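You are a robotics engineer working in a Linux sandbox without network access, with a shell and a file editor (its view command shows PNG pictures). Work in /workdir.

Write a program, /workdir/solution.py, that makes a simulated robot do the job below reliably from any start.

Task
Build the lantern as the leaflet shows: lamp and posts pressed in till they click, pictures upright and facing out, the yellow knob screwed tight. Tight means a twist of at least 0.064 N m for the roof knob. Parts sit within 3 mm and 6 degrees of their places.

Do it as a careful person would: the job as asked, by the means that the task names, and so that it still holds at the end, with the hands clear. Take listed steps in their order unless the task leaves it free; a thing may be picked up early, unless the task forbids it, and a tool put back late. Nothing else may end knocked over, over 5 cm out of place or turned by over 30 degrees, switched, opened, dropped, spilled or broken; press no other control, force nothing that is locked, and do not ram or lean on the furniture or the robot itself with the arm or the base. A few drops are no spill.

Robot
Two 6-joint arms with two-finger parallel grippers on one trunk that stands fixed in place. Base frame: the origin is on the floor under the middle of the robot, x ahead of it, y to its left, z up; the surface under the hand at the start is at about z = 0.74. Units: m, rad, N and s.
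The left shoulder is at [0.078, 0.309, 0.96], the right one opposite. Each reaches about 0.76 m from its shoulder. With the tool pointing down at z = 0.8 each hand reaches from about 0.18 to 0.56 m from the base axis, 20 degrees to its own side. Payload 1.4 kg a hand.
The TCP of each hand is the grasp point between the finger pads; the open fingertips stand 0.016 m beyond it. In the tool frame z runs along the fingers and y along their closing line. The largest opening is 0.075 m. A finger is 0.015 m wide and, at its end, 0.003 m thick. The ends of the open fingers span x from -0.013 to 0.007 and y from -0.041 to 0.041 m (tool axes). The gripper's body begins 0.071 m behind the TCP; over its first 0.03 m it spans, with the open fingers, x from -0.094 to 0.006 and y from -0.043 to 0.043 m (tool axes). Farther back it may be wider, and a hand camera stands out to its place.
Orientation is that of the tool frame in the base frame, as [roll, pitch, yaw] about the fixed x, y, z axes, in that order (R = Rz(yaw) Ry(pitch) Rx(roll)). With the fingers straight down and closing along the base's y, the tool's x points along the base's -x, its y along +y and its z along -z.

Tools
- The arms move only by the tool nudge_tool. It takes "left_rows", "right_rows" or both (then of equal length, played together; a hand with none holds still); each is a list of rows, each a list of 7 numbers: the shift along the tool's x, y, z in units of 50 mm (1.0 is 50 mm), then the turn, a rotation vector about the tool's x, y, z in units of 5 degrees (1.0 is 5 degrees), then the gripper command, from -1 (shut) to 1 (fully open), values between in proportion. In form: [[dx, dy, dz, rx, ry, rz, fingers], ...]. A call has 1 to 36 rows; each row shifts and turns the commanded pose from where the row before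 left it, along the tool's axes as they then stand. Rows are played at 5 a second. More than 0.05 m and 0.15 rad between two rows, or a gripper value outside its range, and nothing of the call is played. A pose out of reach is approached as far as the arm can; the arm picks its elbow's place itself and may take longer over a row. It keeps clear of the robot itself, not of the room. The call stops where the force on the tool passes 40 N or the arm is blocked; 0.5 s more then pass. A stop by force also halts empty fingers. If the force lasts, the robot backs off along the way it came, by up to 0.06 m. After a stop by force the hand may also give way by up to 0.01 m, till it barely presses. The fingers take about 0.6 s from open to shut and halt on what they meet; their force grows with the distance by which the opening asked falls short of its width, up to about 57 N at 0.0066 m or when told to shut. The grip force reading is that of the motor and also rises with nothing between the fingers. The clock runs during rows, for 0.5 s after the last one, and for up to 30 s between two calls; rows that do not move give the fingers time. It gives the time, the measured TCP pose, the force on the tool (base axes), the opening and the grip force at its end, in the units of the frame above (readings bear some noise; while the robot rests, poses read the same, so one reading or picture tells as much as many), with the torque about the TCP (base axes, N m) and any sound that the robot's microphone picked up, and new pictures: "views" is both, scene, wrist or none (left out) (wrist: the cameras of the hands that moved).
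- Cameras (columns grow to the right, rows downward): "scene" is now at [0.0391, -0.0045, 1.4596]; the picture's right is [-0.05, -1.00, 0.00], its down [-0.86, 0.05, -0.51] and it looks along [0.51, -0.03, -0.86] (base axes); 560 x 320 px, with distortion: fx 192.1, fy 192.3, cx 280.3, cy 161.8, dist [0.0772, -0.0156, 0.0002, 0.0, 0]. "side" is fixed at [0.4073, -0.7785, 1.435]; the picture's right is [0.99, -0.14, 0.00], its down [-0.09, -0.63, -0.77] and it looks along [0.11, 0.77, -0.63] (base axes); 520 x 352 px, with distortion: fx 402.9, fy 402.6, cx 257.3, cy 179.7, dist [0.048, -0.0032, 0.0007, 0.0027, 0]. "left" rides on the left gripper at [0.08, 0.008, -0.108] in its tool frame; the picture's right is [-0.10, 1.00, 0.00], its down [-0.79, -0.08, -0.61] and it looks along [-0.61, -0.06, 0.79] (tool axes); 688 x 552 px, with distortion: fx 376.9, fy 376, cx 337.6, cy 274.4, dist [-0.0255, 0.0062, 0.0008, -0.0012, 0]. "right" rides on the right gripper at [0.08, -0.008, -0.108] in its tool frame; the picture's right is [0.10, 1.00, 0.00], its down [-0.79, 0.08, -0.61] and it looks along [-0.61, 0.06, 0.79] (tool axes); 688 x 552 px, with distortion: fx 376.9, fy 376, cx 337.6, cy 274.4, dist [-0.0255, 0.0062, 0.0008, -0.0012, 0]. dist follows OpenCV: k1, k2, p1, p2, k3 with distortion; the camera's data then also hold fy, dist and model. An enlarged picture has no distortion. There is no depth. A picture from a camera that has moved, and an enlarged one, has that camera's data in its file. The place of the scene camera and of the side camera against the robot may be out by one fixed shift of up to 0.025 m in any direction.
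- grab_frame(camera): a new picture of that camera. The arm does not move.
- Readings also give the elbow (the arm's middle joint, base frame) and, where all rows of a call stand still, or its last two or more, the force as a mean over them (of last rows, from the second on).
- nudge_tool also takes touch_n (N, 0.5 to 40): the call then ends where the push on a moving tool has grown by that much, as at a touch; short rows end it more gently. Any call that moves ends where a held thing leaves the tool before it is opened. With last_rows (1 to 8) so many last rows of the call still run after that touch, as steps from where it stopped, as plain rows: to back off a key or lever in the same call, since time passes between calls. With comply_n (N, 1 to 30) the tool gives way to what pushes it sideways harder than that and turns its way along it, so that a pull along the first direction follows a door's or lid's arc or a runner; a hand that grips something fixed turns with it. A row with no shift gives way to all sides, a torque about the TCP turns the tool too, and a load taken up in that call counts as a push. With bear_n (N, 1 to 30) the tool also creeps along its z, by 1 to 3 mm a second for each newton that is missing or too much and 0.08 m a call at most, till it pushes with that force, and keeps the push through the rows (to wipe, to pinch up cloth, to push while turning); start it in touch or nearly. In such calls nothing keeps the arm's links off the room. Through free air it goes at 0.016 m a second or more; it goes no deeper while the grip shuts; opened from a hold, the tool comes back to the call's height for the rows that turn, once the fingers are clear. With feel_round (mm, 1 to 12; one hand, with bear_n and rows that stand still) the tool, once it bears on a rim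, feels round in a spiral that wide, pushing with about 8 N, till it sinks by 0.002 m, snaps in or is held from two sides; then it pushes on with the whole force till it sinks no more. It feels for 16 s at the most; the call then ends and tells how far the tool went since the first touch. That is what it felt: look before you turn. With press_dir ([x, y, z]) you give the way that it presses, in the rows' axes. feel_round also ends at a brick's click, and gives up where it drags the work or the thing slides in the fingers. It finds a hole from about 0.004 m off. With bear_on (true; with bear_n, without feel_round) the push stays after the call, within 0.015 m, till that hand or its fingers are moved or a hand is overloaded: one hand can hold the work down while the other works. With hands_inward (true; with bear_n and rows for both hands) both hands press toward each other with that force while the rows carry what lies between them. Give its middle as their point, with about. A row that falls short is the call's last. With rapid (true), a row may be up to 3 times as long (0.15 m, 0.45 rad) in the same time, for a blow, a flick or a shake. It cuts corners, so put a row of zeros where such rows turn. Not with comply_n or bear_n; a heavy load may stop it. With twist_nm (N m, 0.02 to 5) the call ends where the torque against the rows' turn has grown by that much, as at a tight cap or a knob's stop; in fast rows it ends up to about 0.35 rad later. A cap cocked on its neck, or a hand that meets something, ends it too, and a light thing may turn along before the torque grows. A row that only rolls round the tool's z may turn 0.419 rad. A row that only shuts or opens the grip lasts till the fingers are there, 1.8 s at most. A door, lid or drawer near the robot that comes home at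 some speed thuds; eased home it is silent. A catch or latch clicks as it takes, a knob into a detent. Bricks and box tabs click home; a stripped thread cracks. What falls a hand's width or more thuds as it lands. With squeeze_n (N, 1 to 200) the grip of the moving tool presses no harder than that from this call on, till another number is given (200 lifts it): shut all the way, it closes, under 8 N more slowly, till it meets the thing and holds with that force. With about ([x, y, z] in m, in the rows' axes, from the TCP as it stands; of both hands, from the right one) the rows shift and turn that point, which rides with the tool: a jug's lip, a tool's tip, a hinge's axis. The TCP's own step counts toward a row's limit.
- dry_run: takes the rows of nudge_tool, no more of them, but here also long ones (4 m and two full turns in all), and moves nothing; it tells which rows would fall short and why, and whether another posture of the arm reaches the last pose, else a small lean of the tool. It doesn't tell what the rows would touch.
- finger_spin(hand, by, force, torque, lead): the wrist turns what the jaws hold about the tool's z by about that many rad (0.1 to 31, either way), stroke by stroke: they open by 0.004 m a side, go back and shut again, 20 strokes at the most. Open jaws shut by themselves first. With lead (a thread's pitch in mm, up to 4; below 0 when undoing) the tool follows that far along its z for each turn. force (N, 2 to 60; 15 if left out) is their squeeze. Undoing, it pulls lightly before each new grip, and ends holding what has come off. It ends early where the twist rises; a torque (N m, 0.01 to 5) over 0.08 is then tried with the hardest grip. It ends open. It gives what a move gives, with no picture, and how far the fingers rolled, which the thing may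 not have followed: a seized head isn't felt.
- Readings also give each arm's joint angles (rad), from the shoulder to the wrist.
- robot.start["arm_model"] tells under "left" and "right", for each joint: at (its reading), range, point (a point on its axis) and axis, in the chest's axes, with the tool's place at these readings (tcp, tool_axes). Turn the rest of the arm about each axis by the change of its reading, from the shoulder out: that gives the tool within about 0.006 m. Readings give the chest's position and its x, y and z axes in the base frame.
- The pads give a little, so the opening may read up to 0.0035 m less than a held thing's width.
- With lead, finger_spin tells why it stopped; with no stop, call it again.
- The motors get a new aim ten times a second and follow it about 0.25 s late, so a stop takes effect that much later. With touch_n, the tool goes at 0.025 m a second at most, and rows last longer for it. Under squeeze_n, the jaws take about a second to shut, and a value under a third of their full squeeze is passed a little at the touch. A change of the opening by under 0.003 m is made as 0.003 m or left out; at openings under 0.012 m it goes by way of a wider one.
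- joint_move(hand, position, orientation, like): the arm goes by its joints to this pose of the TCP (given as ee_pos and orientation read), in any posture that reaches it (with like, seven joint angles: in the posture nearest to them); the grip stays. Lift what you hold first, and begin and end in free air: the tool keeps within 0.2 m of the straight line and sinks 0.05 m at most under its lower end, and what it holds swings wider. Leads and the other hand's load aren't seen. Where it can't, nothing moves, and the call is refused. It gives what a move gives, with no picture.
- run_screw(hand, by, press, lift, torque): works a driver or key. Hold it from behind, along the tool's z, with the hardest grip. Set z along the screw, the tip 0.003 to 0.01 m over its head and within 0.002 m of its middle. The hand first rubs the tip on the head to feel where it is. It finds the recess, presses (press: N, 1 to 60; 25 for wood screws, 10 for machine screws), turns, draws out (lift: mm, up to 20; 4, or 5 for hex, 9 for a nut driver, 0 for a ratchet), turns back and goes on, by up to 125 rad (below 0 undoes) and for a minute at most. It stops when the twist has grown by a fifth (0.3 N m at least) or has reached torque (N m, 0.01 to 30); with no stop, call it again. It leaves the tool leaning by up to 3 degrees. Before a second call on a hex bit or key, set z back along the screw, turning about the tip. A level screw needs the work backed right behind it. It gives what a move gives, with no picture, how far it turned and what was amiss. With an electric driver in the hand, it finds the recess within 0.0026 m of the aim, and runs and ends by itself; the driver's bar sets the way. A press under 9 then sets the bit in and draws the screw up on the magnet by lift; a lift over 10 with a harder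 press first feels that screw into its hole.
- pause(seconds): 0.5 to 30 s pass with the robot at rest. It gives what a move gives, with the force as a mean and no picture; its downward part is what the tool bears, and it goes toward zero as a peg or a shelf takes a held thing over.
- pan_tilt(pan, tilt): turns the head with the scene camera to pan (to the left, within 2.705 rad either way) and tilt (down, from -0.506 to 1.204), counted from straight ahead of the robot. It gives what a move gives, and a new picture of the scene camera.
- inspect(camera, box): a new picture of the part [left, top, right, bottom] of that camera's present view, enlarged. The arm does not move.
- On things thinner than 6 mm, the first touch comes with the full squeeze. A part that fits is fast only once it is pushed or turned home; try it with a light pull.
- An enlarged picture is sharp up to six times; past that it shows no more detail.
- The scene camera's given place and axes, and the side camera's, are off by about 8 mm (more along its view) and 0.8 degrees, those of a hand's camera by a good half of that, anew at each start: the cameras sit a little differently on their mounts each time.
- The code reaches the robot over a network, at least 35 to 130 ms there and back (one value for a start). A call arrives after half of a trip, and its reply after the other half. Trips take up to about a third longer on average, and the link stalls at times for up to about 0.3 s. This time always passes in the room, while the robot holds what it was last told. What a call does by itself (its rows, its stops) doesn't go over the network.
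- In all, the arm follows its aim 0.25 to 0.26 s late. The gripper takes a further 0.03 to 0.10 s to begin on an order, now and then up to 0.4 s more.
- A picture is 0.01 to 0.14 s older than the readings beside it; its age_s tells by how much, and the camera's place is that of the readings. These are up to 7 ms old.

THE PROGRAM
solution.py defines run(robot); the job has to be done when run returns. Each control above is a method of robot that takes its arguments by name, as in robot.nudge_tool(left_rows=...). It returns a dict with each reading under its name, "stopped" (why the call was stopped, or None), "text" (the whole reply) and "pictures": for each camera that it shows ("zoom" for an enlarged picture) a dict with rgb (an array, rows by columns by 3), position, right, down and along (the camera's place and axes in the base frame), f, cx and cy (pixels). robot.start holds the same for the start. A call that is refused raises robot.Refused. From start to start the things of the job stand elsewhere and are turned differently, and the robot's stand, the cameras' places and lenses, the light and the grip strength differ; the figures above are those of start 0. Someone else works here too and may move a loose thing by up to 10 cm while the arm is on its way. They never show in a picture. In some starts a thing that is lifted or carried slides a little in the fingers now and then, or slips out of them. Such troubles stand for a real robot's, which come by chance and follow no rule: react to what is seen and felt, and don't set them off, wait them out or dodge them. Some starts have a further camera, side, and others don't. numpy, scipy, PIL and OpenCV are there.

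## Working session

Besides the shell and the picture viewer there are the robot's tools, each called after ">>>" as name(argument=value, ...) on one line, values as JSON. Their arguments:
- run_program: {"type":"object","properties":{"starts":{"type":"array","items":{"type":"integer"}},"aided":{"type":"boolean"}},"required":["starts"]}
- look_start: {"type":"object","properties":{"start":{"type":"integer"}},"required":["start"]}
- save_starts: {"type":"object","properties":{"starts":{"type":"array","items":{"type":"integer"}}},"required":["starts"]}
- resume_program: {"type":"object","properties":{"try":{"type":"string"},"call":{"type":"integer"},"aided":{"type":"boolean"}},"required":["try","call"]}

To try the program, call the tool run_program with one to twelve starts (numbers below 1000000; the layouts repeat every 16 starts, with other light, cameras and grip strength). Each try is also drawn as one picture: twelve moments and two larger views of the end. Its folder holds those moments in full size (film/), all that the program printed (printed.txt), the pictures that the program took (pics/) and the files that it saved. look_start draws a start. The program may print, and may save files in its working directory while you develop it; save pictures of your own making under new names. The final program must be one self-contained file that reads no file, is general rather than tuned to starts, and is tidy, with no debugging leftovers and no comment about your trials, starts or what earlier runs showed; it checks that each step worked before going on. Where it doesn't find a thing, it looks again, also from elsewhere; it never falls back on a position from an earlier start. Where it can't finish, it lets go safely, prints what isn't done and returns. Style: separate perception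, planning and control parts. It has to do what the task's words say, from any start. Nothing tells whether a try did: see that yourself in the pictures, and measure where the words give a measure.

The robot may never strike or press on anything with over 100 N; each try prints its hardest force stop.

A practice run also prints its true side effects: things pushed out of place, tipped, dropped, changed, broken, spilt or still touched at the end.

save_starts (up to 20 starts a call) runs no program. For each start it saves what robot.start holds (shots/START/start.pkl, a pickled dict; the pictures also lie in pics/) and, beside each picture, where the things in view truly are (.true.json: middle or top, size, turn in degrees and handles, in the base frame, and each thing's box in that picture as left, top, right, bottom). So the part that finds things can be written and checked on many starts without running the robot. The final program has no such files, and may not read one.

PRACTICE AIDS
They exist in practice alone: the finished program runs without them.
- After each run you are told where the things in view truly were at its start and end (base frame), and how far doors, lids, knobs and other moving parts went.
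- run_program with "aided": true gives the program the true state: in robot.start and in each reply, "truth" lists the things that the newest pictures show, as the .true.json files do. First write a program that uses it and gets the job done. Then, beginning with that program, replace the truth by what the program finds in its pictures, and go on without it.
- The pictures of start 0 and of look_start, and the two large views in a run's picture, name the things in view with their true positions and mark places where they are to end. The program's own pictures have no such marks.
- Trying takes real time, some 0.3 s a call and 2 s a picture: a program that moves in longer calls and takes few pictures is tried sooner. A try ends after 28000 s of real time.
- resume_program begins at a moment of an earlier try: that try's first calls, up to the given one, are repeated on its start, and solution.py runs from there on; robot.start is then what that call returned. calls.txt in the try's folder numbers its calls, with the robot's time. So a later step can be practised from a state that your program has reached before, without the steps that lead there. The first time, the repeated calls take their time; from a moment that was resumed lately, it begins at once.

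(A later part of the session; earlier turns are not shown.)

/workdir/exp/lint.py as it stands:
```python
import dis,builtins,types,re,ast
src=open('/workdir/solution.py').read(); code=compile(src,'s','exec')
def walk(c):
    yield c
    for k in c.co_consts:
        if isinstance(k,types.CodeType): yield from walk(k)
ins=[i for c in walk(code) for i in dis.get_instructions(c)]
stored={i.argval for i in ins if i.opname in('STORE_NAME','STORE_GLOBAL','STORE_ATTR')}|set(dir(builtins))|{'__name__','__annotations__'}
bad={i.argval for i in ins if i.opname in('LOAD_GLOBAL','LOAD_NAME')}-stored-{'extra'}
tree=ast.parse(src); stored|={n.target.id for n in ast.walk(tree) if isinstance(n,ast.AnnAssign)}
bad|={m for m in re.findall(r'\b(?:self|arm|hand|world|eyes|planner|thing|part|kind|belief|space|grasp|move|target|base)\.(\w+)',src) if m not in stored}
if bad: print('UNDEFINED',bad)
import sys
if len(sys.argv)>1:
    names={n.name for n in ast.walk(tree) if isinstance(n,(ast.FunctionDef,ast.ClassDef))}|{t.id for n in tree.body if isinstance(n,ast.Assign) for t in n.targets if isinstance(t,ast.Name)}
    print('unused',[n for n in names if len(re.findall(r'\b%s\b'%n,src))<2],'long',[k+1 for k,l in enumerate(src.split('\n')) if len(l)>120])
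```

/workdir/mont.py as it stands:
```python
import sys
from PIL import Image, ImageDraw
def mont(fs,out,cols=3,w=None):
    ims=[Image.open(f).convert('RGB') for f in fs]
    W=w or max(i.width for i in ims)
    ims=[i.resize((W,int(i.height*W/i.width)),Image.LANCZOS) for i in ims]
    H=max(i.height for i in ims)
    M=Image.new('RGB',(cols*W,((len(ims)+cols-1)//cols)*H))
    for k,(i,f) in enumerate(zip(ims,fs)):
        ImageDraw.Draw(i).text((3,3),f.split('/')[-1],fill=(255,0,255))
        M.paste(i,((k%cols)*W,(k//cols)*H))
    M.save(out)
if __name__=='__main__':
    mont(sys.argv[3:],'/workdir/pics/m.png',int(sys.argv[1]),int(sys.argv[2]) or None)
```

>>> run_program(starts=[176,177,178,179,180,182,184,185,186,187,188,191])

```text
start 176: the program ran to its end; ended at 1402 s after 616 calls; force stops 0; side effects: none; picture: runs/053_start176/film.png
truly, at the start (base frame, m): lantern base middle [0.39, -0.094, 0.753], turned 53.0 degrees; picture panel middle [0.5, -0.28, 0.789], turned -90.0 degrees; picture panel middle [0.56, -0.28, 0.789], turned -90.0 degrees; picture panel middle [0.5, -0.39, 0.789], turned -90.0 degrees; picture panel middle [0.56, -0.39, 0.789], turned -90.0 degrees; lantern roof middle [0.356, -0.31, 0.772], turned -94.0 degrees; corner post middle [0.53, 0.195, 0.798], turned -90.0 degrees; corner post middle [0.53, 0.145, 0.798], turned -90.0 degrees; corner post middle [0.53, 0.095, 0.798], turned -90.0 degrees; corner post middle [0.53, 0.045, 0.798], turned -90.0 degrees; candle lamp middle [0.374, 0.146, 0.758], turned -130.0 degrees; roof knob middle [0.608, 0.269, 0.752], turned 148.0 degrees; leaflet middle [0.73, -0.107, 0.873], turned -74.0 degrees
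truly, at the end (base frame, m): lantern base middle [0.295, -0.081, 0.753], turned 90.0 degrees; picture panel middle [0.254, -0.081, 0.811], turned -91.0 degrees; picture panel middle [0.296, -0.039, 0.811], turned 179.0 degrees; picture panel middle [0.295, -0.123, 0.811], turned -1.0 degrees; picture panel middle [0.337, -0.081, 0.811], turned 90.0 degrees; lantern roof middle [0.296, -0.081, 0.883], turned -90.0 degrees; corner post middle [0.337, -0.123, 0.806], turned 179.0 degrees; corner post middle [0.253, -0.122, 0.806], turned 179.0 degrees; corner post middle [0.338, -0.039, 0.806], turned 179.0 degrees; corner post middle [0.254, -0.038, 0.806], turned 180.0 degrees; candle lamp middle [0.295, -0.081, 0.783], turned 179.0 degrees; roof knob middle [0.296, -0.081, 0.921], turned -151.0 degrees
Setback: the lamp has not clicked
The lantern is built.

start 177: the program ran to its end; ended at 1633 s after 709 calls; force stops 0; side effects: none; picture: runs/053_start177/film.png
truly, at the start (base frame, m): lantern base middle [0.391, 0.0, 0.753], turned 72.0 degrees; picture panel middle [0.45, -0.18, 0.789], turned -90.0 degrees; picture panel middle [0.51, -0.18, 0.789], turned -90.0 degrees; picture panel middle [0.45, -0.29, 0.789], turned -90.0 degrees; picture panel middle [0.51, -0.29, 0.789], turned -90.0 degrees; lantern roof middle [0.321, -0.195, 0.772], turned 72.0 degrees; corner post middle [0.48, 0.295, 0.798], turned -90.0 degrees; corner post middle [0.48, 0.245, 0.798], turned -90.0 degrees; corner post middle [0.48, 0.195, 0.798], turned -90.0 degrees; corner post middle [0.48, 0.145, 0.798], turned -90.0 degrees; candle lamp middle [0.417, 0.344, 0.758], turned -90.0 degrees; roof knob middle [0.547, 0.167, 0.752], turned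 44.0 degrees; cap block middle [0.37, -0.78, 0.755], turned -90.0 degrees
truly, at the end (base frame, m): lantern base middle [0.3, -0.073, 0.753], turned -179.0 degrees; picture panel middle [0.299, -0.031, 0.811], turned -180.0 degrees; picture panel middle [0.342, -0.073, 0.811], turned 91.0 degrees; picture panel middle [0.258, -0.073, 0.811], turned -89.0 degrees; picture panel middle [0.3, -0.116, 0.811], turned 1.0 degrees; lantern roof middle [0.3, -0.073, 0.883], turned 1.0 degrees; corner post middle [0.342, -0.115, 0.806], turned -179.0 degrees; corner post middle [0.258, -0.116, 0.806], turned -180.0 degrees; corner post middle [0.341, -0.031, 0.806], turned -179.0 degrees; corner post middle [0.257, -0.032, 0.806], turned -179.0 degrees; candle lamp middle [0.3, -0.073, 0.782], turned -89.0 degrees; roof knob middle [0.3, -0.073, 0.921], turned 36.0 degrees; cap block middle [0.37, -0.78, 0.755], turned -90.0 degrees
The lantern is built.

start 178: the program ran to its end; ended at 1446 s after 630 calls; force stops 0; side effects: none; picture: runs/053_start178/film.png
truly, at the start (base frame, m): lantern base middle [0.345, -0.028, 0.753], turned -36.0 degrees; picture panel middle [0.45, -0.18, 0.789], turned -90.0 degrees; picture panel middle [0.51, -0.18, 0.789], turned -90.0 degrees; picture panel middle [0.45, -0.29, 0.789], turned -90.0 degrees; picture panel middle [0.51, -0.29, 0.789], turned -90.0 degrees; lantern roof middle [0.337, -0.291, 0.772], turned -97.0 degrees; corner post middle [0.48, 0.295, 0.798], turned -90.0 degrees; corner post middle [0.48, 0.245, 0.798], turned -90.0 degrees; corner post middle [0.48, 0.195, 0.798], turned -90.0 degrees; corner post middle [0.48, 0.145, 0.798], turned -90.0 degrees; candle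 lamp middle [0.487, 0.035, 0.758], turned 89.0 degrees; roof knob middle [0.587, 0.259, 0.752], turned 145.0 degrees
truly, at the end (base frame, m): lantern base middle [0.276, -0.067, 0.753], turned -90.0 degrees; picture panel middle [0.277, -0.025, 0.811], turned 180.0 degrees; picture panel middle [0.318, -0.067, 0.811], turned 90.0 degrees; picture panel middle [0.234, -0.067, 0.811], turned -90.0 degrees; picture panel middle [0.276, -0.109, 0.811], turned 0.0 degrees; lantern roof middle [0.277, -0.066, 0.883], turned -90.0 degrees; corner post middle [0.318, -0.109, 0.806], turned -179.0 degrees; corner post middle [0.234, -0.109, 0.806], turned 180.0 degrees; corner post middle [0.318, -0.025, 0.806], turned 179.0 degrees; corner post middle [0.234, -0.025, 0.806], turned 179.0 degrees; candle lamp middle [0.276, -0.067, 0.783], turned 90.0 degrees; roof knob middle [0.277, -0.066, 0.921], turned -120.0 degrees; cap block middle [0.37, -0.78, 0.755], turned -90.0 degrees
The lantern is built.

start 179: the program ran to its end; ended at 1460 s after 643 calls; force stops 0; side effects: none; picture: runs/053_start179/film.png
truly, at the start (base frame, m): lantern base middle [0.367, 0.247, 0.753], turned -93.0 degrees; picture panel middle [0.45, -0.28, 0.789], turned -90.0 degrees; picture panel middle [0.51, -0.28, 0.789], turned -90.0 degrees; picture panel middle [0.45, -0.39, 0.789], turned -90.0 degrees; picture panel middle [0.51, -0.39, 0.789], turned -90.0 degrees; lantern roof middle [0.321, -0.218, 0.772], turned -103.0 degrees; corner post middle [0.48, 0.195, 0.798], turned -90.0 degrees; corner post middle [0.48, 0.145, 0.798], turned -90.0 degrees; corner post middle [0.48, 0.095, 0.798], turned -90.0 degrees; corner post middle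 [0.48, 0.045, 0.798], turned -90.0 degrees; candle lamp middle [0.498, -0.096, 0.758], turned -29.0 degrees; roof knob middle [0.573, 0.2, 0.752], turned 122.0 degrees
truly, at the end (base frame, m): lantern base middle [0.284, -0.071, 0.753], turned 90.0 degrees; picture panel middle [0.241, -0.071, 0.811], turned -90.0 degrees; picture panel middle [0.284, -0.029, 0.811], turned -180.0 degrees; picture panel middle [0.284, -0.113, 0.811], turned 0.0 degrees; picture panel middle [0.325, -0.071, 0.811], turned 90.0 degrees; lantern roof middle [0.284, -0.071, 0.883], turned -90.0 degrees; corner post middle [0.326, -0.113, 0.806], turned 180.0 degrees; corner post middle [0.242, -0.113, 0.806], turned 180.0 degrees; corner post middle [0.326, -0.029, 0.806], turned -180.0 degrees; corner post middle [0.242, -0.029, 0.806], turned -180.0 degrees; candle lamp middle [0.284, -0.071, 0.783], turned -90.0 degrees; roof knob middle [0.284, -0.071, 0.921], turned -179.0 degrees
The lantern is built.

start 180: the program ran to its end; ended at 1495 s after 658 calls; force stops 0; side effects: none; picture: runs/053_start180/film.png
truly, at the start (base frame, m): lantern base middle [0.463, -0.048, 0.753], turned -108.0 degrees; picture panel middle [0.45, -0.23, 0.789], turned -90.0 degrees; picture panel middle [0.51, -0.23, 0.789], turned -90.0 degrees; picture panel middle [0.45, -0.34, 0.789], turned -90.0 degrees; picture panel middle [0.51, -0.34, 0.789], turned -90.0 degrees; lantern roof middle [0.297, -0.314, 0.772], turned -150.0 degrees; corner post middle [0.48, 0.245, 0.798], turned -90.0 degrees; corner post middle [0.48, 0.195, 0.798], turned -90.0 degrees; corner post middle [0.48, 0.145, 0.798], turned -90.0 degrees; corner post middle [0.48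, 0.095, 0.798], turned -90.0 degrees; candle lamp middle [0.374, 0.312, 0.758], turned 142.0 degrees; roof knob middle [0.282, -0.07, 0.752], turned -121.0 degrees; leaflet middle [0.698, 0.043, 0.873], turned -79.0 degrees
truly, at the end (base frame, m): lantern base middle [0.281, -0.066, 0.753], turned 180.0 degrees; picture panel middle [0.238, -0.067, 0.811], turned -90.0 degrees; picture panel middle [0.28, -0.025, 0.811], turned -180.0 degrees; picture panel middle [0.28, -0.108, 0.811], turned 0.0 degrees; picture panel middle [0.323, -0.067, 0.811], turned 90.0 degrees; lantern roof middle [0.281, -0.066, 0.883], turned 0.0 degrees; corner post middle [0.323, -0.108, 0.806], turned 180.0 degrees; corner post middle [0.239, -0.108, 0.806], turned 180.0 degrees; corner post middle [0.323, -0.024, 0.806], turned -180.0 degrees; corner post middle [0.239, -0.024, 0.806], turned 179.0 degrees; candle lamp middle [0.281, -0.066, 0.783], turned 89.0 degrees; roof knob middle [0.281, -0.066, 0.921], turned -90.0 degrees
The lantern is built.

start 182: the program ran to its end; ended at 1436 s after 653 calls; force stops 0; side effects: none; picture: runs/053_start182/film.png
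truly, at the start (base frame, m): lantern base middle [0.489, -0.047, 0.753], turned -81.0 degrees; picture panel middle [0.5, -0.23, 0.789], turned -90.0 degrees; picture panel middle [0.56, -0.23, 0.789], turned -90.0 degrees; picture panel middle [0.5, -0.34, 0.789], turned -90.0 degrees; picture panel middle [0.56, -0.34, 0.789], turned -90.0 degrees; lantern roof middle [0.361, -0.308, 0.772], turned 60.0 degrees; corner post middle [0.53, 0.245, 0.798], turned -90.0 degrees; corner post middle [0.53, 0.195, 0.798], turned -90.0 degrees; corner post middle [0.53, 0.145, 0.798], turned -90.0 degrees; corner post middle [0.53, 0.095, 0.798], turned -90.0 degrees; candle lamp middle [0.352, 0.312, 0.758], turned -111.0 degrees; roof knob middle [0.331, -0.109, 0.752], turned -93.0 degrees; cap block middle [0.42, -0.83, 0.755], turned -90.0 degrees
truly, at the end (base frame, m): lantern base middle [0.319, -0.105, 0.753], turned -179.0 degrees; picture panel middle [0.277, -0.106, 0.811], turned -89.0 degrees; picture panel middle [0.319, -0.063, 0.811], turned -180.0 degrees; picture panel middle [0.32, -0.147, 0.811], turned 1.0 degrees; picture panel middle [0.361, -0.105, 0.811], turned 91.0 degrees; lantern roof middle [0.319, -0.105, 0.883], turned 1.0 degrees; corner post middle [0.361, -0.146, 0.806], turned -179.0 degrees; corner post middle [0.277, -0.147, 0.806], turned -179.0 degrees; corner post middle [0.36, -0.062, 0.806], turned -179.0 degrees; corner post middle [0.276, -0.063, 0.806], turned -179.0 degrees; candle lamp middle [0.319, -0.105, 0.783], turned 2.0 degrees; roof knob middle [0.319, -0.105, 0.921], turned -58.0 degrees
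The lantern is built.

start 184: the program ran to its end; ended at 1576 s after 705 calls; force stops 0; side effects: none; picture: runs/053_start184/film.png
truly, at the start (base frame, m): lantern base middle [0.329, -0.02, 0.753], turned 112.0 degrees; picture panel middle [0.45, -0.18, 0.789], turned -90.0 degrees; picture panel middle [0.51, -0.18, 0.789], turned -90.0 degrees; picture panel middle [0.45, -0.29, 0.789], turned -90.0 degrees; picture panel middle [0.51, -0.29, 0.789], turned -90.0 degrees; lantern roof middle [0.301, -0.24, 0.772], turned -48.0 degrees; corner post middle [0.48, 0.295, 0.798], turned -90.0 degrees; corner post middle [0.48, 0.245, 0.798], turned -90.0 degrees; corner post middle [0.48, 0.195, 0.798], turned -90.0 degrees; corner post middle [0.48, 0.145, 0.798], turned -90.0 degrees; candle lamp middle [0.48, 0.034, 0.758], turned -94.0 degrees; roof knob middle [0.478, -0.061, 0.752], turned 3.0 degrees; leaflet middle [0.709, 0.004, 0.873], turned -99.0 degrees
truly, at the end (base frame, m): lantern base middle [0.283, -0.069, 0.753], turned -88.0 degrees; picture panel middle [0.241, -0.071, 0.811], turned -88.0 degrees; picture panel middle [0.325, -0.068, 0.811], turned 92.0 degrees; picture panel middle [0.285, -0.111, 0.811], turned 2.0 degrees; picture panel middle [0.282, -0.027, 0.811], turned -178.0 degrees; lantern roof middle [0.283, -0.069, 0.883], turned 2.0 degrees; corner post middle [0.327, -0.109, 0.806], turned -177.0 degrees; corner post middle [0.243, -0.113, 0.806], turned -177.0 degrees; corner post middle [0.323, -0.025, 0.806], turned -178.0 degrees; corner post middle [0.239, -0.029, 0.806], turned -177.0 degrees; candle lamp middle [0.283, -0.069, 0.783], turned 93.0 degrees; roof knob middle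 [0.283, -0.069, 0.921], turned -87.0 degrees; cap block middle [0.37, -0.78, 0.755], turned -90.0 degrees
The lantern is built.

start 185: the program ran to its end; ended at 1557 s after 667 calls; force stops 0; side effects: none; picture: runs/053_start185/film.png
truly, at the start (base frame, m): lantern base middle [0.308, 0.043, 0.753], turned -23.0 degrees; picture panel middle [0.45, -0.18, 0.789], turned -90.0 degrees; picture panel middle [0.51, -0.18, 0.789], turned -90.0 degrees; picture panel middle [0.45, -0.29, 0.789], turned -90.0 degrees; picture panel middle [0.51, -0.29, 0.789], turned -90.0 degrees; lantern roof middle [0.315, -0.209, 0.772], turned -117.0 degrees; corner post middle [0.48, 0.295, 0.798], turned -90.0 degrees; corner post middle [0.48, 0.245, 0.798], turned -90.0 degrees; corner post middle [0.48, 0.195, 0.798], turned -90.0 degrees; corner post middle [0.48, 0.145, 0.798], turned -90.0 degrees; candle lamp middle [0.583, 0.38, 0.758], turned -85.0 degrees; roof knob middle [0.576, 0.308, 0.752], turned -37.0 degrees; cap block middle [0.37, -0.78, 0.755], turned -90.0 degrees
truly, at the end (base frame, m): lantern base middle [0.286, -0.082, 0.753], turned 89.0 degrees; picture panel middle [0.244, -0.081, 0.811], turned -91.0 degrees; picture panel middle [0.287, -0.039, 0.811], turned 179.0 degrees; picture panel middle [0.286, -0.124, 0.811], turned -1.0 degrees; picture panel middle [0.329, -0.082, 0.811], turned 89.0 degrees; lantern roof middle [0.287, -0.081, 0.883], turned 179.0 degrees; corner post middle [0.328, -0.124, 0.806], turned 179.0 degrees; corner post middle [0.244, -0.123, 0.806], turned 179.0 degrees; corner post middle [0.329, -0.04, 0.806], turned 179.0 degrees; corner post middle [0.245, -0.039, 0.806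], turned 179.0 degrees; candle lamp middle [0.286, -0.082, 0.783], turned 179.0 degrees; roof knob middle [0.287, -0.081, 0.921], turned 85.0 degrees; cap block middle [0.37, -0.78, 0.755], turned -90.0 degrees
The lantern is built.

start 186: the program ran to its end; ended at 1522 s after 648 calls; force stops 0; side effects: none; picture: runs/053_start186/film.png
truly, at the start (base frame, m): lantern base middle [0.383, -0.105, 0.753], turned 32.0 degrees; picture panel middle [0.5, -0.23, 0.789], turned -90.0 degrees; picture panel middle [0.56, -0.23, 0.789], turned -90.0 degrees; picture panel middle [0.5, -0.34, 0.789], turned -90.0 degrees; picture panel middle [0.56, -0.34, 0.789], turned -90.0 degrees; lantern roof middle [0.362, -0.361, 0.772], turned 134.0 degrees; corner post middle [0.53, 0.245, 0.798], turned -90.0 degrees; corner post middle [0.53, 0.195, 0.798], turned -90.0 degrees; corner post middle [0.53, 0.145, 0.798], turned -90.0 degrees; corner post middle [0.53, 0.095, 0.798], turned -90.0 degrees; candle lamp middle [0.566, 0.017, 0.758], turned 177.0 degrees; roof knob middle [0.404, 0.228, 0.752], turned 44.0 degrees; leaflet middle [0.724, -0.15, 0.873], turned -90.0 degrees
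truly, at the end (base frame, m): lantern base middle [0.302, -0.079, 0.753], turned -90.0 degrees; picture panel middle [0.259, -0.079, 0.811], turned -90.0 degrees; picture panel middle [0.301, -0.037, 0.811], turned -180.0 degrees; picture panel middle [0.302, -0.121, 0.811], turned 0.0 degrees; picture panel middle [0.344, -0.079, 0.811], turned 90.0 degrees; lantern roof middle [0.302, -0.078, 0.883], turned -180.0 degrees; corner post middle [0.344, -0.121, 0.806], turned -179.0 degrees; corner post middle [0.26, -0.121, 0.806], turned 180.0 degrees; corner post middle [0.344, -0.037, 0.806], turned -179.0 degrees; corner post middle [0.26, -0.037, 0.806], turned 180.0 degrees; candle lamp middle [0.302, -0.079, 0.783], turned 0.0 degrees; roof knob middle [0.302, -0.078, 0.921], turned -1.0 degrees
The lantern is built.

start 187: the program ran to its end; ended at 1462 s after 635 calls; force stops 0; side effects: none; picture: runs/053_start187/film.png
truly, at the start (base frame, m): lantern base middle [0.475, -0.212, 0.753], turned 42.0 degrees; picture panel middle [0.45, -0.38, 0.789], turned -90.0 degrees; picture panel middle [0.51, -0.38, 0.789], turned -90.0 degrees; picture panel middle [0.45, -0.49, 0.789], turned -90.0 degrees; picture panel middle [0.51, -0.49, 0.789], turned -90.0 degrees; lantern roof middle [0.314, -0.46, 0.772], turned -147.0 degrees; corner post middle [0.48, 0.095, 0.798], turned -90.0 degrees; corner post middle [0.48, 0.045, 0.798], turned -90.0 degrees; corner post middle [0.48, -0.005, 0.798], turned -90.0 degrees; corner post middle [0.48, -0.055, 0.798], turned -90.0 degrees; candle lamp middle [0.271, -0.21, 0.758], turned -17.0 degrees; roof knob middle [0.273, -0.064, 0.752], turned -30.0 degrees
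truly, at the end (base frame, m): lantern base middle [0.274, -0.055, 0.753], turned -180.0 degrees; picture panel middle [0.316, -0.055, 0.811], turned 90.0 degrees; picture panel middle [0.232, -0.056, 0.811], turned -90.0 degrees; picture panel middle [0.275, -0.097, 0.811], turned 0.0 degrees; picture panel middle [0.274, -0.013, 0.811], turned -179.0 degrees; lantern roof middle [0.275, -0.055, 0.883], turned -90.0 degrees; corner post middle [0.233, -0.097, 0.806], turned 180.0 degrees; corner post middle [0.232, -0.013, 0.806], turned -180.0 degrees; corner post middle [0.316, -0.013, 0.806], turned 1.0 degrees; corner post middle [0.317, -0.097, 0.806], turned 0.0 degrees; candle lamp middle [0.274, -0.055, 0.782], turned 1.0 degrees; roof knob middle [0.275, -0.055, 0.921], turned -142.0 degrees
The lantern is built.

start 188: the program ran to its end; ended at 1621 s after 720 calls; force stops 0; side effects: none; picture: runs/053_start188/film.png
truly, at the start (base frame, m): lantern base middle [0.47, -0.229, 0.753], turned -103.0 degrees; picture panel middle [0.45, -0.38, 0.789], turned -90.0 degrees; picture panel middle [0.51, -0.38, 0.789], turned -90.0 degrees; picture panel middle [0.45, -0.49, 0.789], turned -90.0 degrees; picture panel middle [0.51, -0.49, 0.789], turned -90.0 degrees; lantern roof middle [0.304, -0.249, 0.772], turned 9.0 degrees; corner post middle [0.48, 0.095, 0.798], turned -90.0 degrees; corner post middle [0.48, 0.045, 0.798], turned -90.0 degrees; corner post middle [0.48, -0.005, 0.798], turned -90.0 degrees; corner post middle [0.48, -0.055, 0.798], turned -90.0 degrees; candle lamp middle [0.51, 0.199, 0.758], turned 23.0 degrees; roof knob middle [0.334, 0.065, 0.752], turned -14.0 degrees; leaflet middle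 [0.706, -0.274, 0.873], turned -81.0 degrees
truly, at the end (base frame, m): lantern base middle [0.327, -0.15, 0.753], turned 65.0 degrees; picture panel middle [0.309, -0.188, 0.811], turned -26.0 degrees; picture panel middle [0.289, -0.132, 0.811], turned -115.0 degrees; picture panel middle [0.365, -0.168, 0.811], turned 64.0 degrees; picture panel middle [0.345, -0.112, 0.811], turned 154.0 degrees; lantern roof middle [0.328, -0.15, 0.883], turned -25.0 degrees; corner post middle [0.383, -0.13, 0.806], turned -115.0 degrees; corner post middle [0.271, -0.17, 0.806], turned 155.0 degrees; corner post middle [0.347, -0.206, 0.806], turned -25.0 degrees; corner post middle [0.307, -0.094, 0.806], turned -26.0 degrees; candle lamp middle [0.327, -0.15, 0.783], turned -25.0 degrees; roof knob middle [0.328, -0.15, 0.921], turned -48.0 degrees
The lantern is built.

start 191: the program ran to its end; ended at 1534 s after 689 calls; force stops 0; side effects: none; picture: runs/053_start191/film.png
truly, at the start (base frame, m): lantern base middle [0.485, -0.007, 0.753], turned 141.0 degrees; picture panel middle [0.45, -0.18, 0.789], turned -90.0 degrees; picture panel middle [0.51, -0.18, 0.789], turned -90.0 degrees; picture panel middle [0.45, -0.29, 0.789], turned -90.0 degrees; picture panel middle [0.51, -0.29, 0.789], turned -90.0 degrees; lantern roof middle [0.298, -0.231, 0.772], turned -79.0 degrees; corner post middle [0.48, 0.295, 0.798], turned -90.0 degrees; corner post middle [0.48, 0.245, 0.798], turned -90.0 degrees; corner post middle [0.48, 0.195, 0.798], turned -90.0 degrees; corner post middle [0.48, 0.145, 0.798], turned -90.0 degrees; candle lamp middle [0.35, 0.339, 0.758], turned -46.0 degrees; roof knob middle [0.576, 0.23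, 0.752], turned -52.0 degrees; leaflet middle [0.693, -0.041, 0.873], turned -90.0 degrees
truly, at the end (base frame, m): lantern base middle [0.286, -0.068, 0.753], turned 90.0 degrees; picture panel middle [0.286, -0.026, 0.811], turned -180.0 degrees; picture panel middle [0.327, -0.068, 0.811], turned 90.0 degrees; picture panel middle [0.244, -0.068, 0.811], turned -90.0 degrees; picture panel middle [0.286, -0.11, 0.811], turned 0.0 degrees; lantern roof middle [0.286, -0.068, 0.883], turned 180.0 degrees; corner post middle [0.328, -0.11, 0.806], turned -180.0 degrees; corner post middle [0.244, -0.11, 0.806], turned 180.0 degrees; corner post middle [0.328, -0.026, 0.806], turned -180.0 degrees; corner post middle [0.244, -0.026, 0.806], turned 180.0 degrees; candle lamp middle [0.286, -0.068, 0.783], turned 90.0 degrees; roof knob middle [0.286, -0.068, 0.921], turned 28.0 degrees; cap block middle [0.37, -0.78, 0.755], turned -90.0 degrees
Setback: the grip on the roof failed
The lantern is built.
```

```bash
cd /workdir && rm -rf src_053 && cp -r src src_053 && cp solution.py exp/solution_053.py && ls runs/053_start176 runs/053_start176/film && head -5 runs/053_start176/calls.txt | cut -c1-200 && tail -30 runs/053_start176/calls.txt | cut -c1-200; python mont.py 4 480 $(for d in runs/053_start*; do ls $d/film/* | tail -1; done)
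```

```text
runs/053_start176:
calls.txt
film
film.png
pics
printed.txt
solution.py

runs/053_start176/film:
00_0s.png
01_36s.png
02_95s.png
03_165s.png
04_231s.png
05_323s.png
06_452s.png
07_634s.png
08_825s.png
09_1030s.png
10_1225s.png
11_1402s.png
1 1.1 s pause
2 1.9 s joint_move
3 6.1 s nudge_tool
4 7.2 s pause
5 8.0 s joint_move
587 1323.9 s inspect
588 1327.3 s nudge_tool
589 1330.6 s nudge_tool
590 1333.8 s nudge_tool
591 1336.2 s nudge_tool
592 1348.0 s nudge_tool
593 1348.8 s joint_move
594 1350.2 s nudge_tool
595 1351.4 s nudge_tool
596 1357.3 s nudge_tool
597 1357.4 s inspect
598 1360.8 s nudge_tool
599 1364.0 s nudge_tool
600 1366.5 s nudge_tool
601 1368.5 s nudge_tool
602 1369.3 s joint_move
603 1370.7 s nudge_tool
604 1371.9 s nudge_tool
605 1373.5 s nudge_tool
606 1373.6 s inspect
607 1377.1 s nudge_tool
608 1380.3 s nudge_tool
609 1382.7 s nudge_tool
610 1384.8 s nudge_tool
611 1385.6 s joint_move
612 1387.0 s nudge_tool
613 1388.2 s nudge_tool
614 1394.5 s nudge_tool
615 1396.9 s nudge_tool
616 1402.4 s nudge_tool
```

View /workdir/runs/053_start191/film.png

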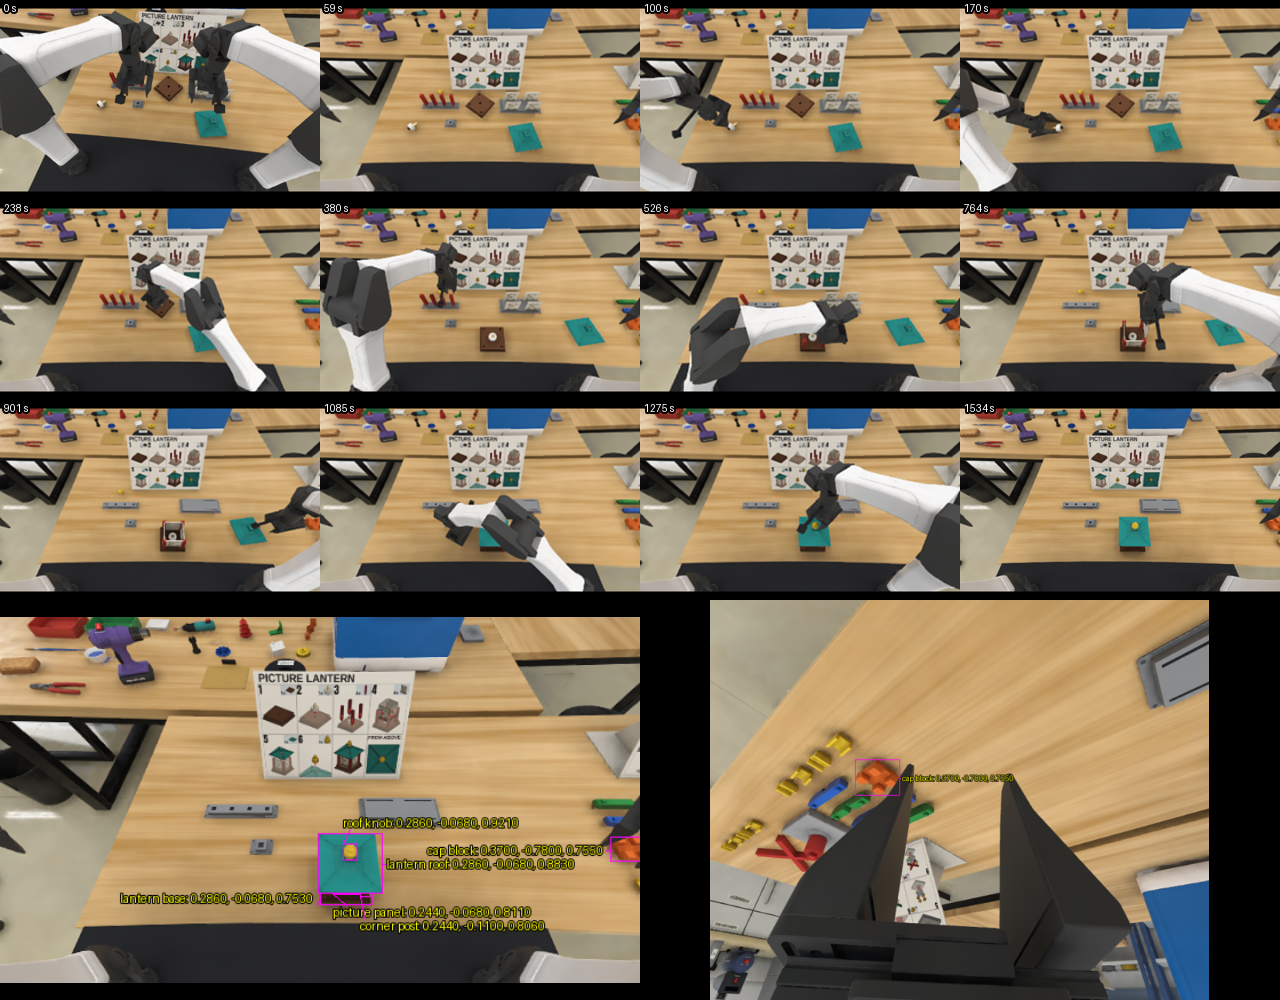

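```bash
cd /workdir && ls runs/053_start191/pics | grep png | wc -l; ls runs/053_start191/pics | grep png | sed -n '1,4p;150,153p'; awk '$2>840 && $2<960 {printf "%s:%s:%s ", $1,$2,substr($4,1,4)}' runs/053_start191/calls.txt; echo; cat runs/053_start191/pics/$(ls runs/053_start191/pics | grep json | sed -n 100p) | head -c 500
```

```text
210
000_left.png
000_right.png
000_scene.png
000_side.png
491_zoom.png
492_zoom.png
493_zoom.png
497_zoom.png
418:840.2:nudg 419:840.3:insp 420:843.9:nudg 421:847.1:nudg 422:850.3:nudg 423:853.4:nudg 424:856.6:nudg 425:859.8:nudg 426:859.8:insp 427:862.4:nudg 428:863.8:nudg 429:863.8:insp 430:868.3:nudg 431:868.3:insp 432:872.5:nudg 433:872.5:insp 434:874.2:nudg 435:875.5:nudg 436:876.9:nudg 437:878.1:nudg 438:880.5:nudg 439:880.5:insp 440:880.8:insp 441:881.0:insp 442:881.1:insp 443:881.2:insp 444:882.6:nudg 445:890.4:nudg 446:892.6:nudg 447:892.6:insp 448:895.9:nudg 449:897.9:nudg 450:901.0:nudg 451:904.2:nudg 452:904.3:insp 453:907.2:nudg 454:908.1:nudg 455:909.3:nudg 456:910.9:paus 457:911.6:join 458:914.0:nudg 459:917.2:nudg 460:917.2:grab 461:917.4:insp 462:917.8:insp 463:917.9:insp 464:918.0:insp 465:918.1:insp 466:922.3:nudg 467:922.4:insp 468:925.7:nudg 469:927.6:nudg 470:930.8:nudg 471:930.9:insp 472:932.7:nudg 473:933.7:nudg 474:936.0:nudg 475:936.1:insp 476:942.8:nudg 477:942.9:insp 478:943.5:insp 479:946.9:nudg 480:950.0:nudg 481:950.1:insp 482:950.4:insp 483:952.7:nudg 484:954.1:nudg 485:954.1:insp 486:954.5:insp 487:956.1:nudg 488:957.4:nudg 489:958.8:nudg 
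{"position": [0.043, 0.0, 1.4631], "right": [0.0002, -1.0, 0.0], "down": [-0.8407, -0.0002, -0.5416], "along": [0.5416, 0.0001, -0.8407], "f": 1489.2, "cx": 152.8, "cy": -234.5, "age_s": 0.028}
```

```bash
cd /workdir/runs/053_start191/pics && python /workdir/mont.py 3 500 443_zoom.png 447_zoom.png 452_zoom.png 461_zoom.png 467_zoom.png 471_zoom.png
```

```text
Traceback (most recent call last):
  File "/workdir/mont.py", line 14, in <module>
    mont(sys.argv[3:],'/workdir/pics/m.png',int(sys.argv[1]),int(sys.argv[2]) or None)
    ~~~~^^^^^^^^^^^^^^^^^^^^^^^^^^^^^^^^^^^^^^^^^^^^^^^^^^^^^^^^^^^^^^^^^^^^^^^^^^^^^^
  File "/workdir/mont.py", line 4, in mont
    ims=[Image.open(f).convert('RGB') for f in fs]
         ~~~~~~~~~~^^^
FileNotFoundError: [Errno 2] No such file or directory: '443_zoom.png'
```

View /workdir/pics/m.png

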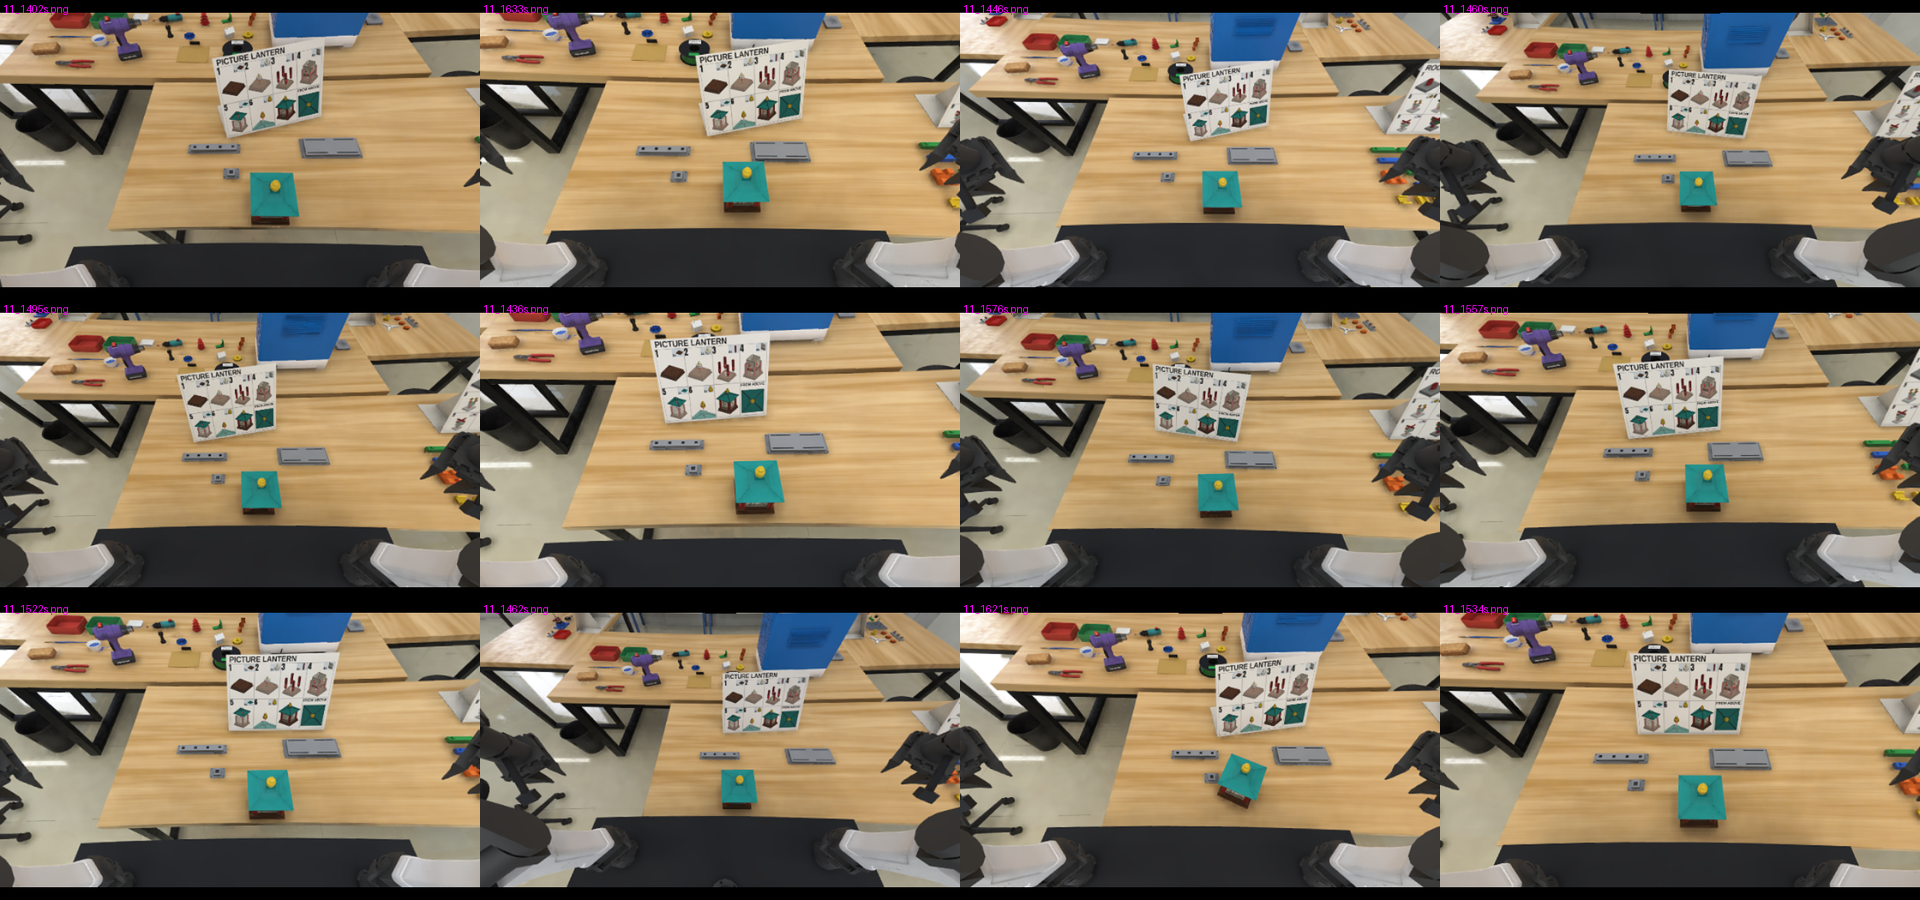

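```bash
cd /workdir && cmp solution.py exp/solution_053.py && echo same && wc -l solution.py src/*.py && python exp/lint.py x; ls runs | tail -15
```

```text
same
  2412 solution.py
    94 src/a_geom.py
    69 src/a_kin.py
   122 src/b_shapes.py
   147 src/c_parts.py
   209 src/d_vision.py
   247 src/e_world.py
   311 src/f_eyes.py
   467 src/g_plan.py
   244 src/h_arm.py
   502 src/i_task.py
  4824 total
unused ['__post_init__', '__matmul__'] long []
052_start170
052_start173
052_start174
053_start176
053_start177
053_start178
053_start179
053_start180
053_start182
053_start184
053_start185
053_start186
053_start187
053_start188
053_start191
```

```bash
cd /workdir && for s in 176 191; do echo "== $s"; cat runs/053_start$s/printed.txt | head -60; done; ls runs/053_start191 | head; ls runs/053_start191/pics | wc -l
```

```text
== 176
Setback: the lamp has not clicked
The lantern is built.
== 191
Setback: the grip on the roof failed
The lantern is built.
calls.txt
film
film.png
pics
printed.txt
solution.py
420
```

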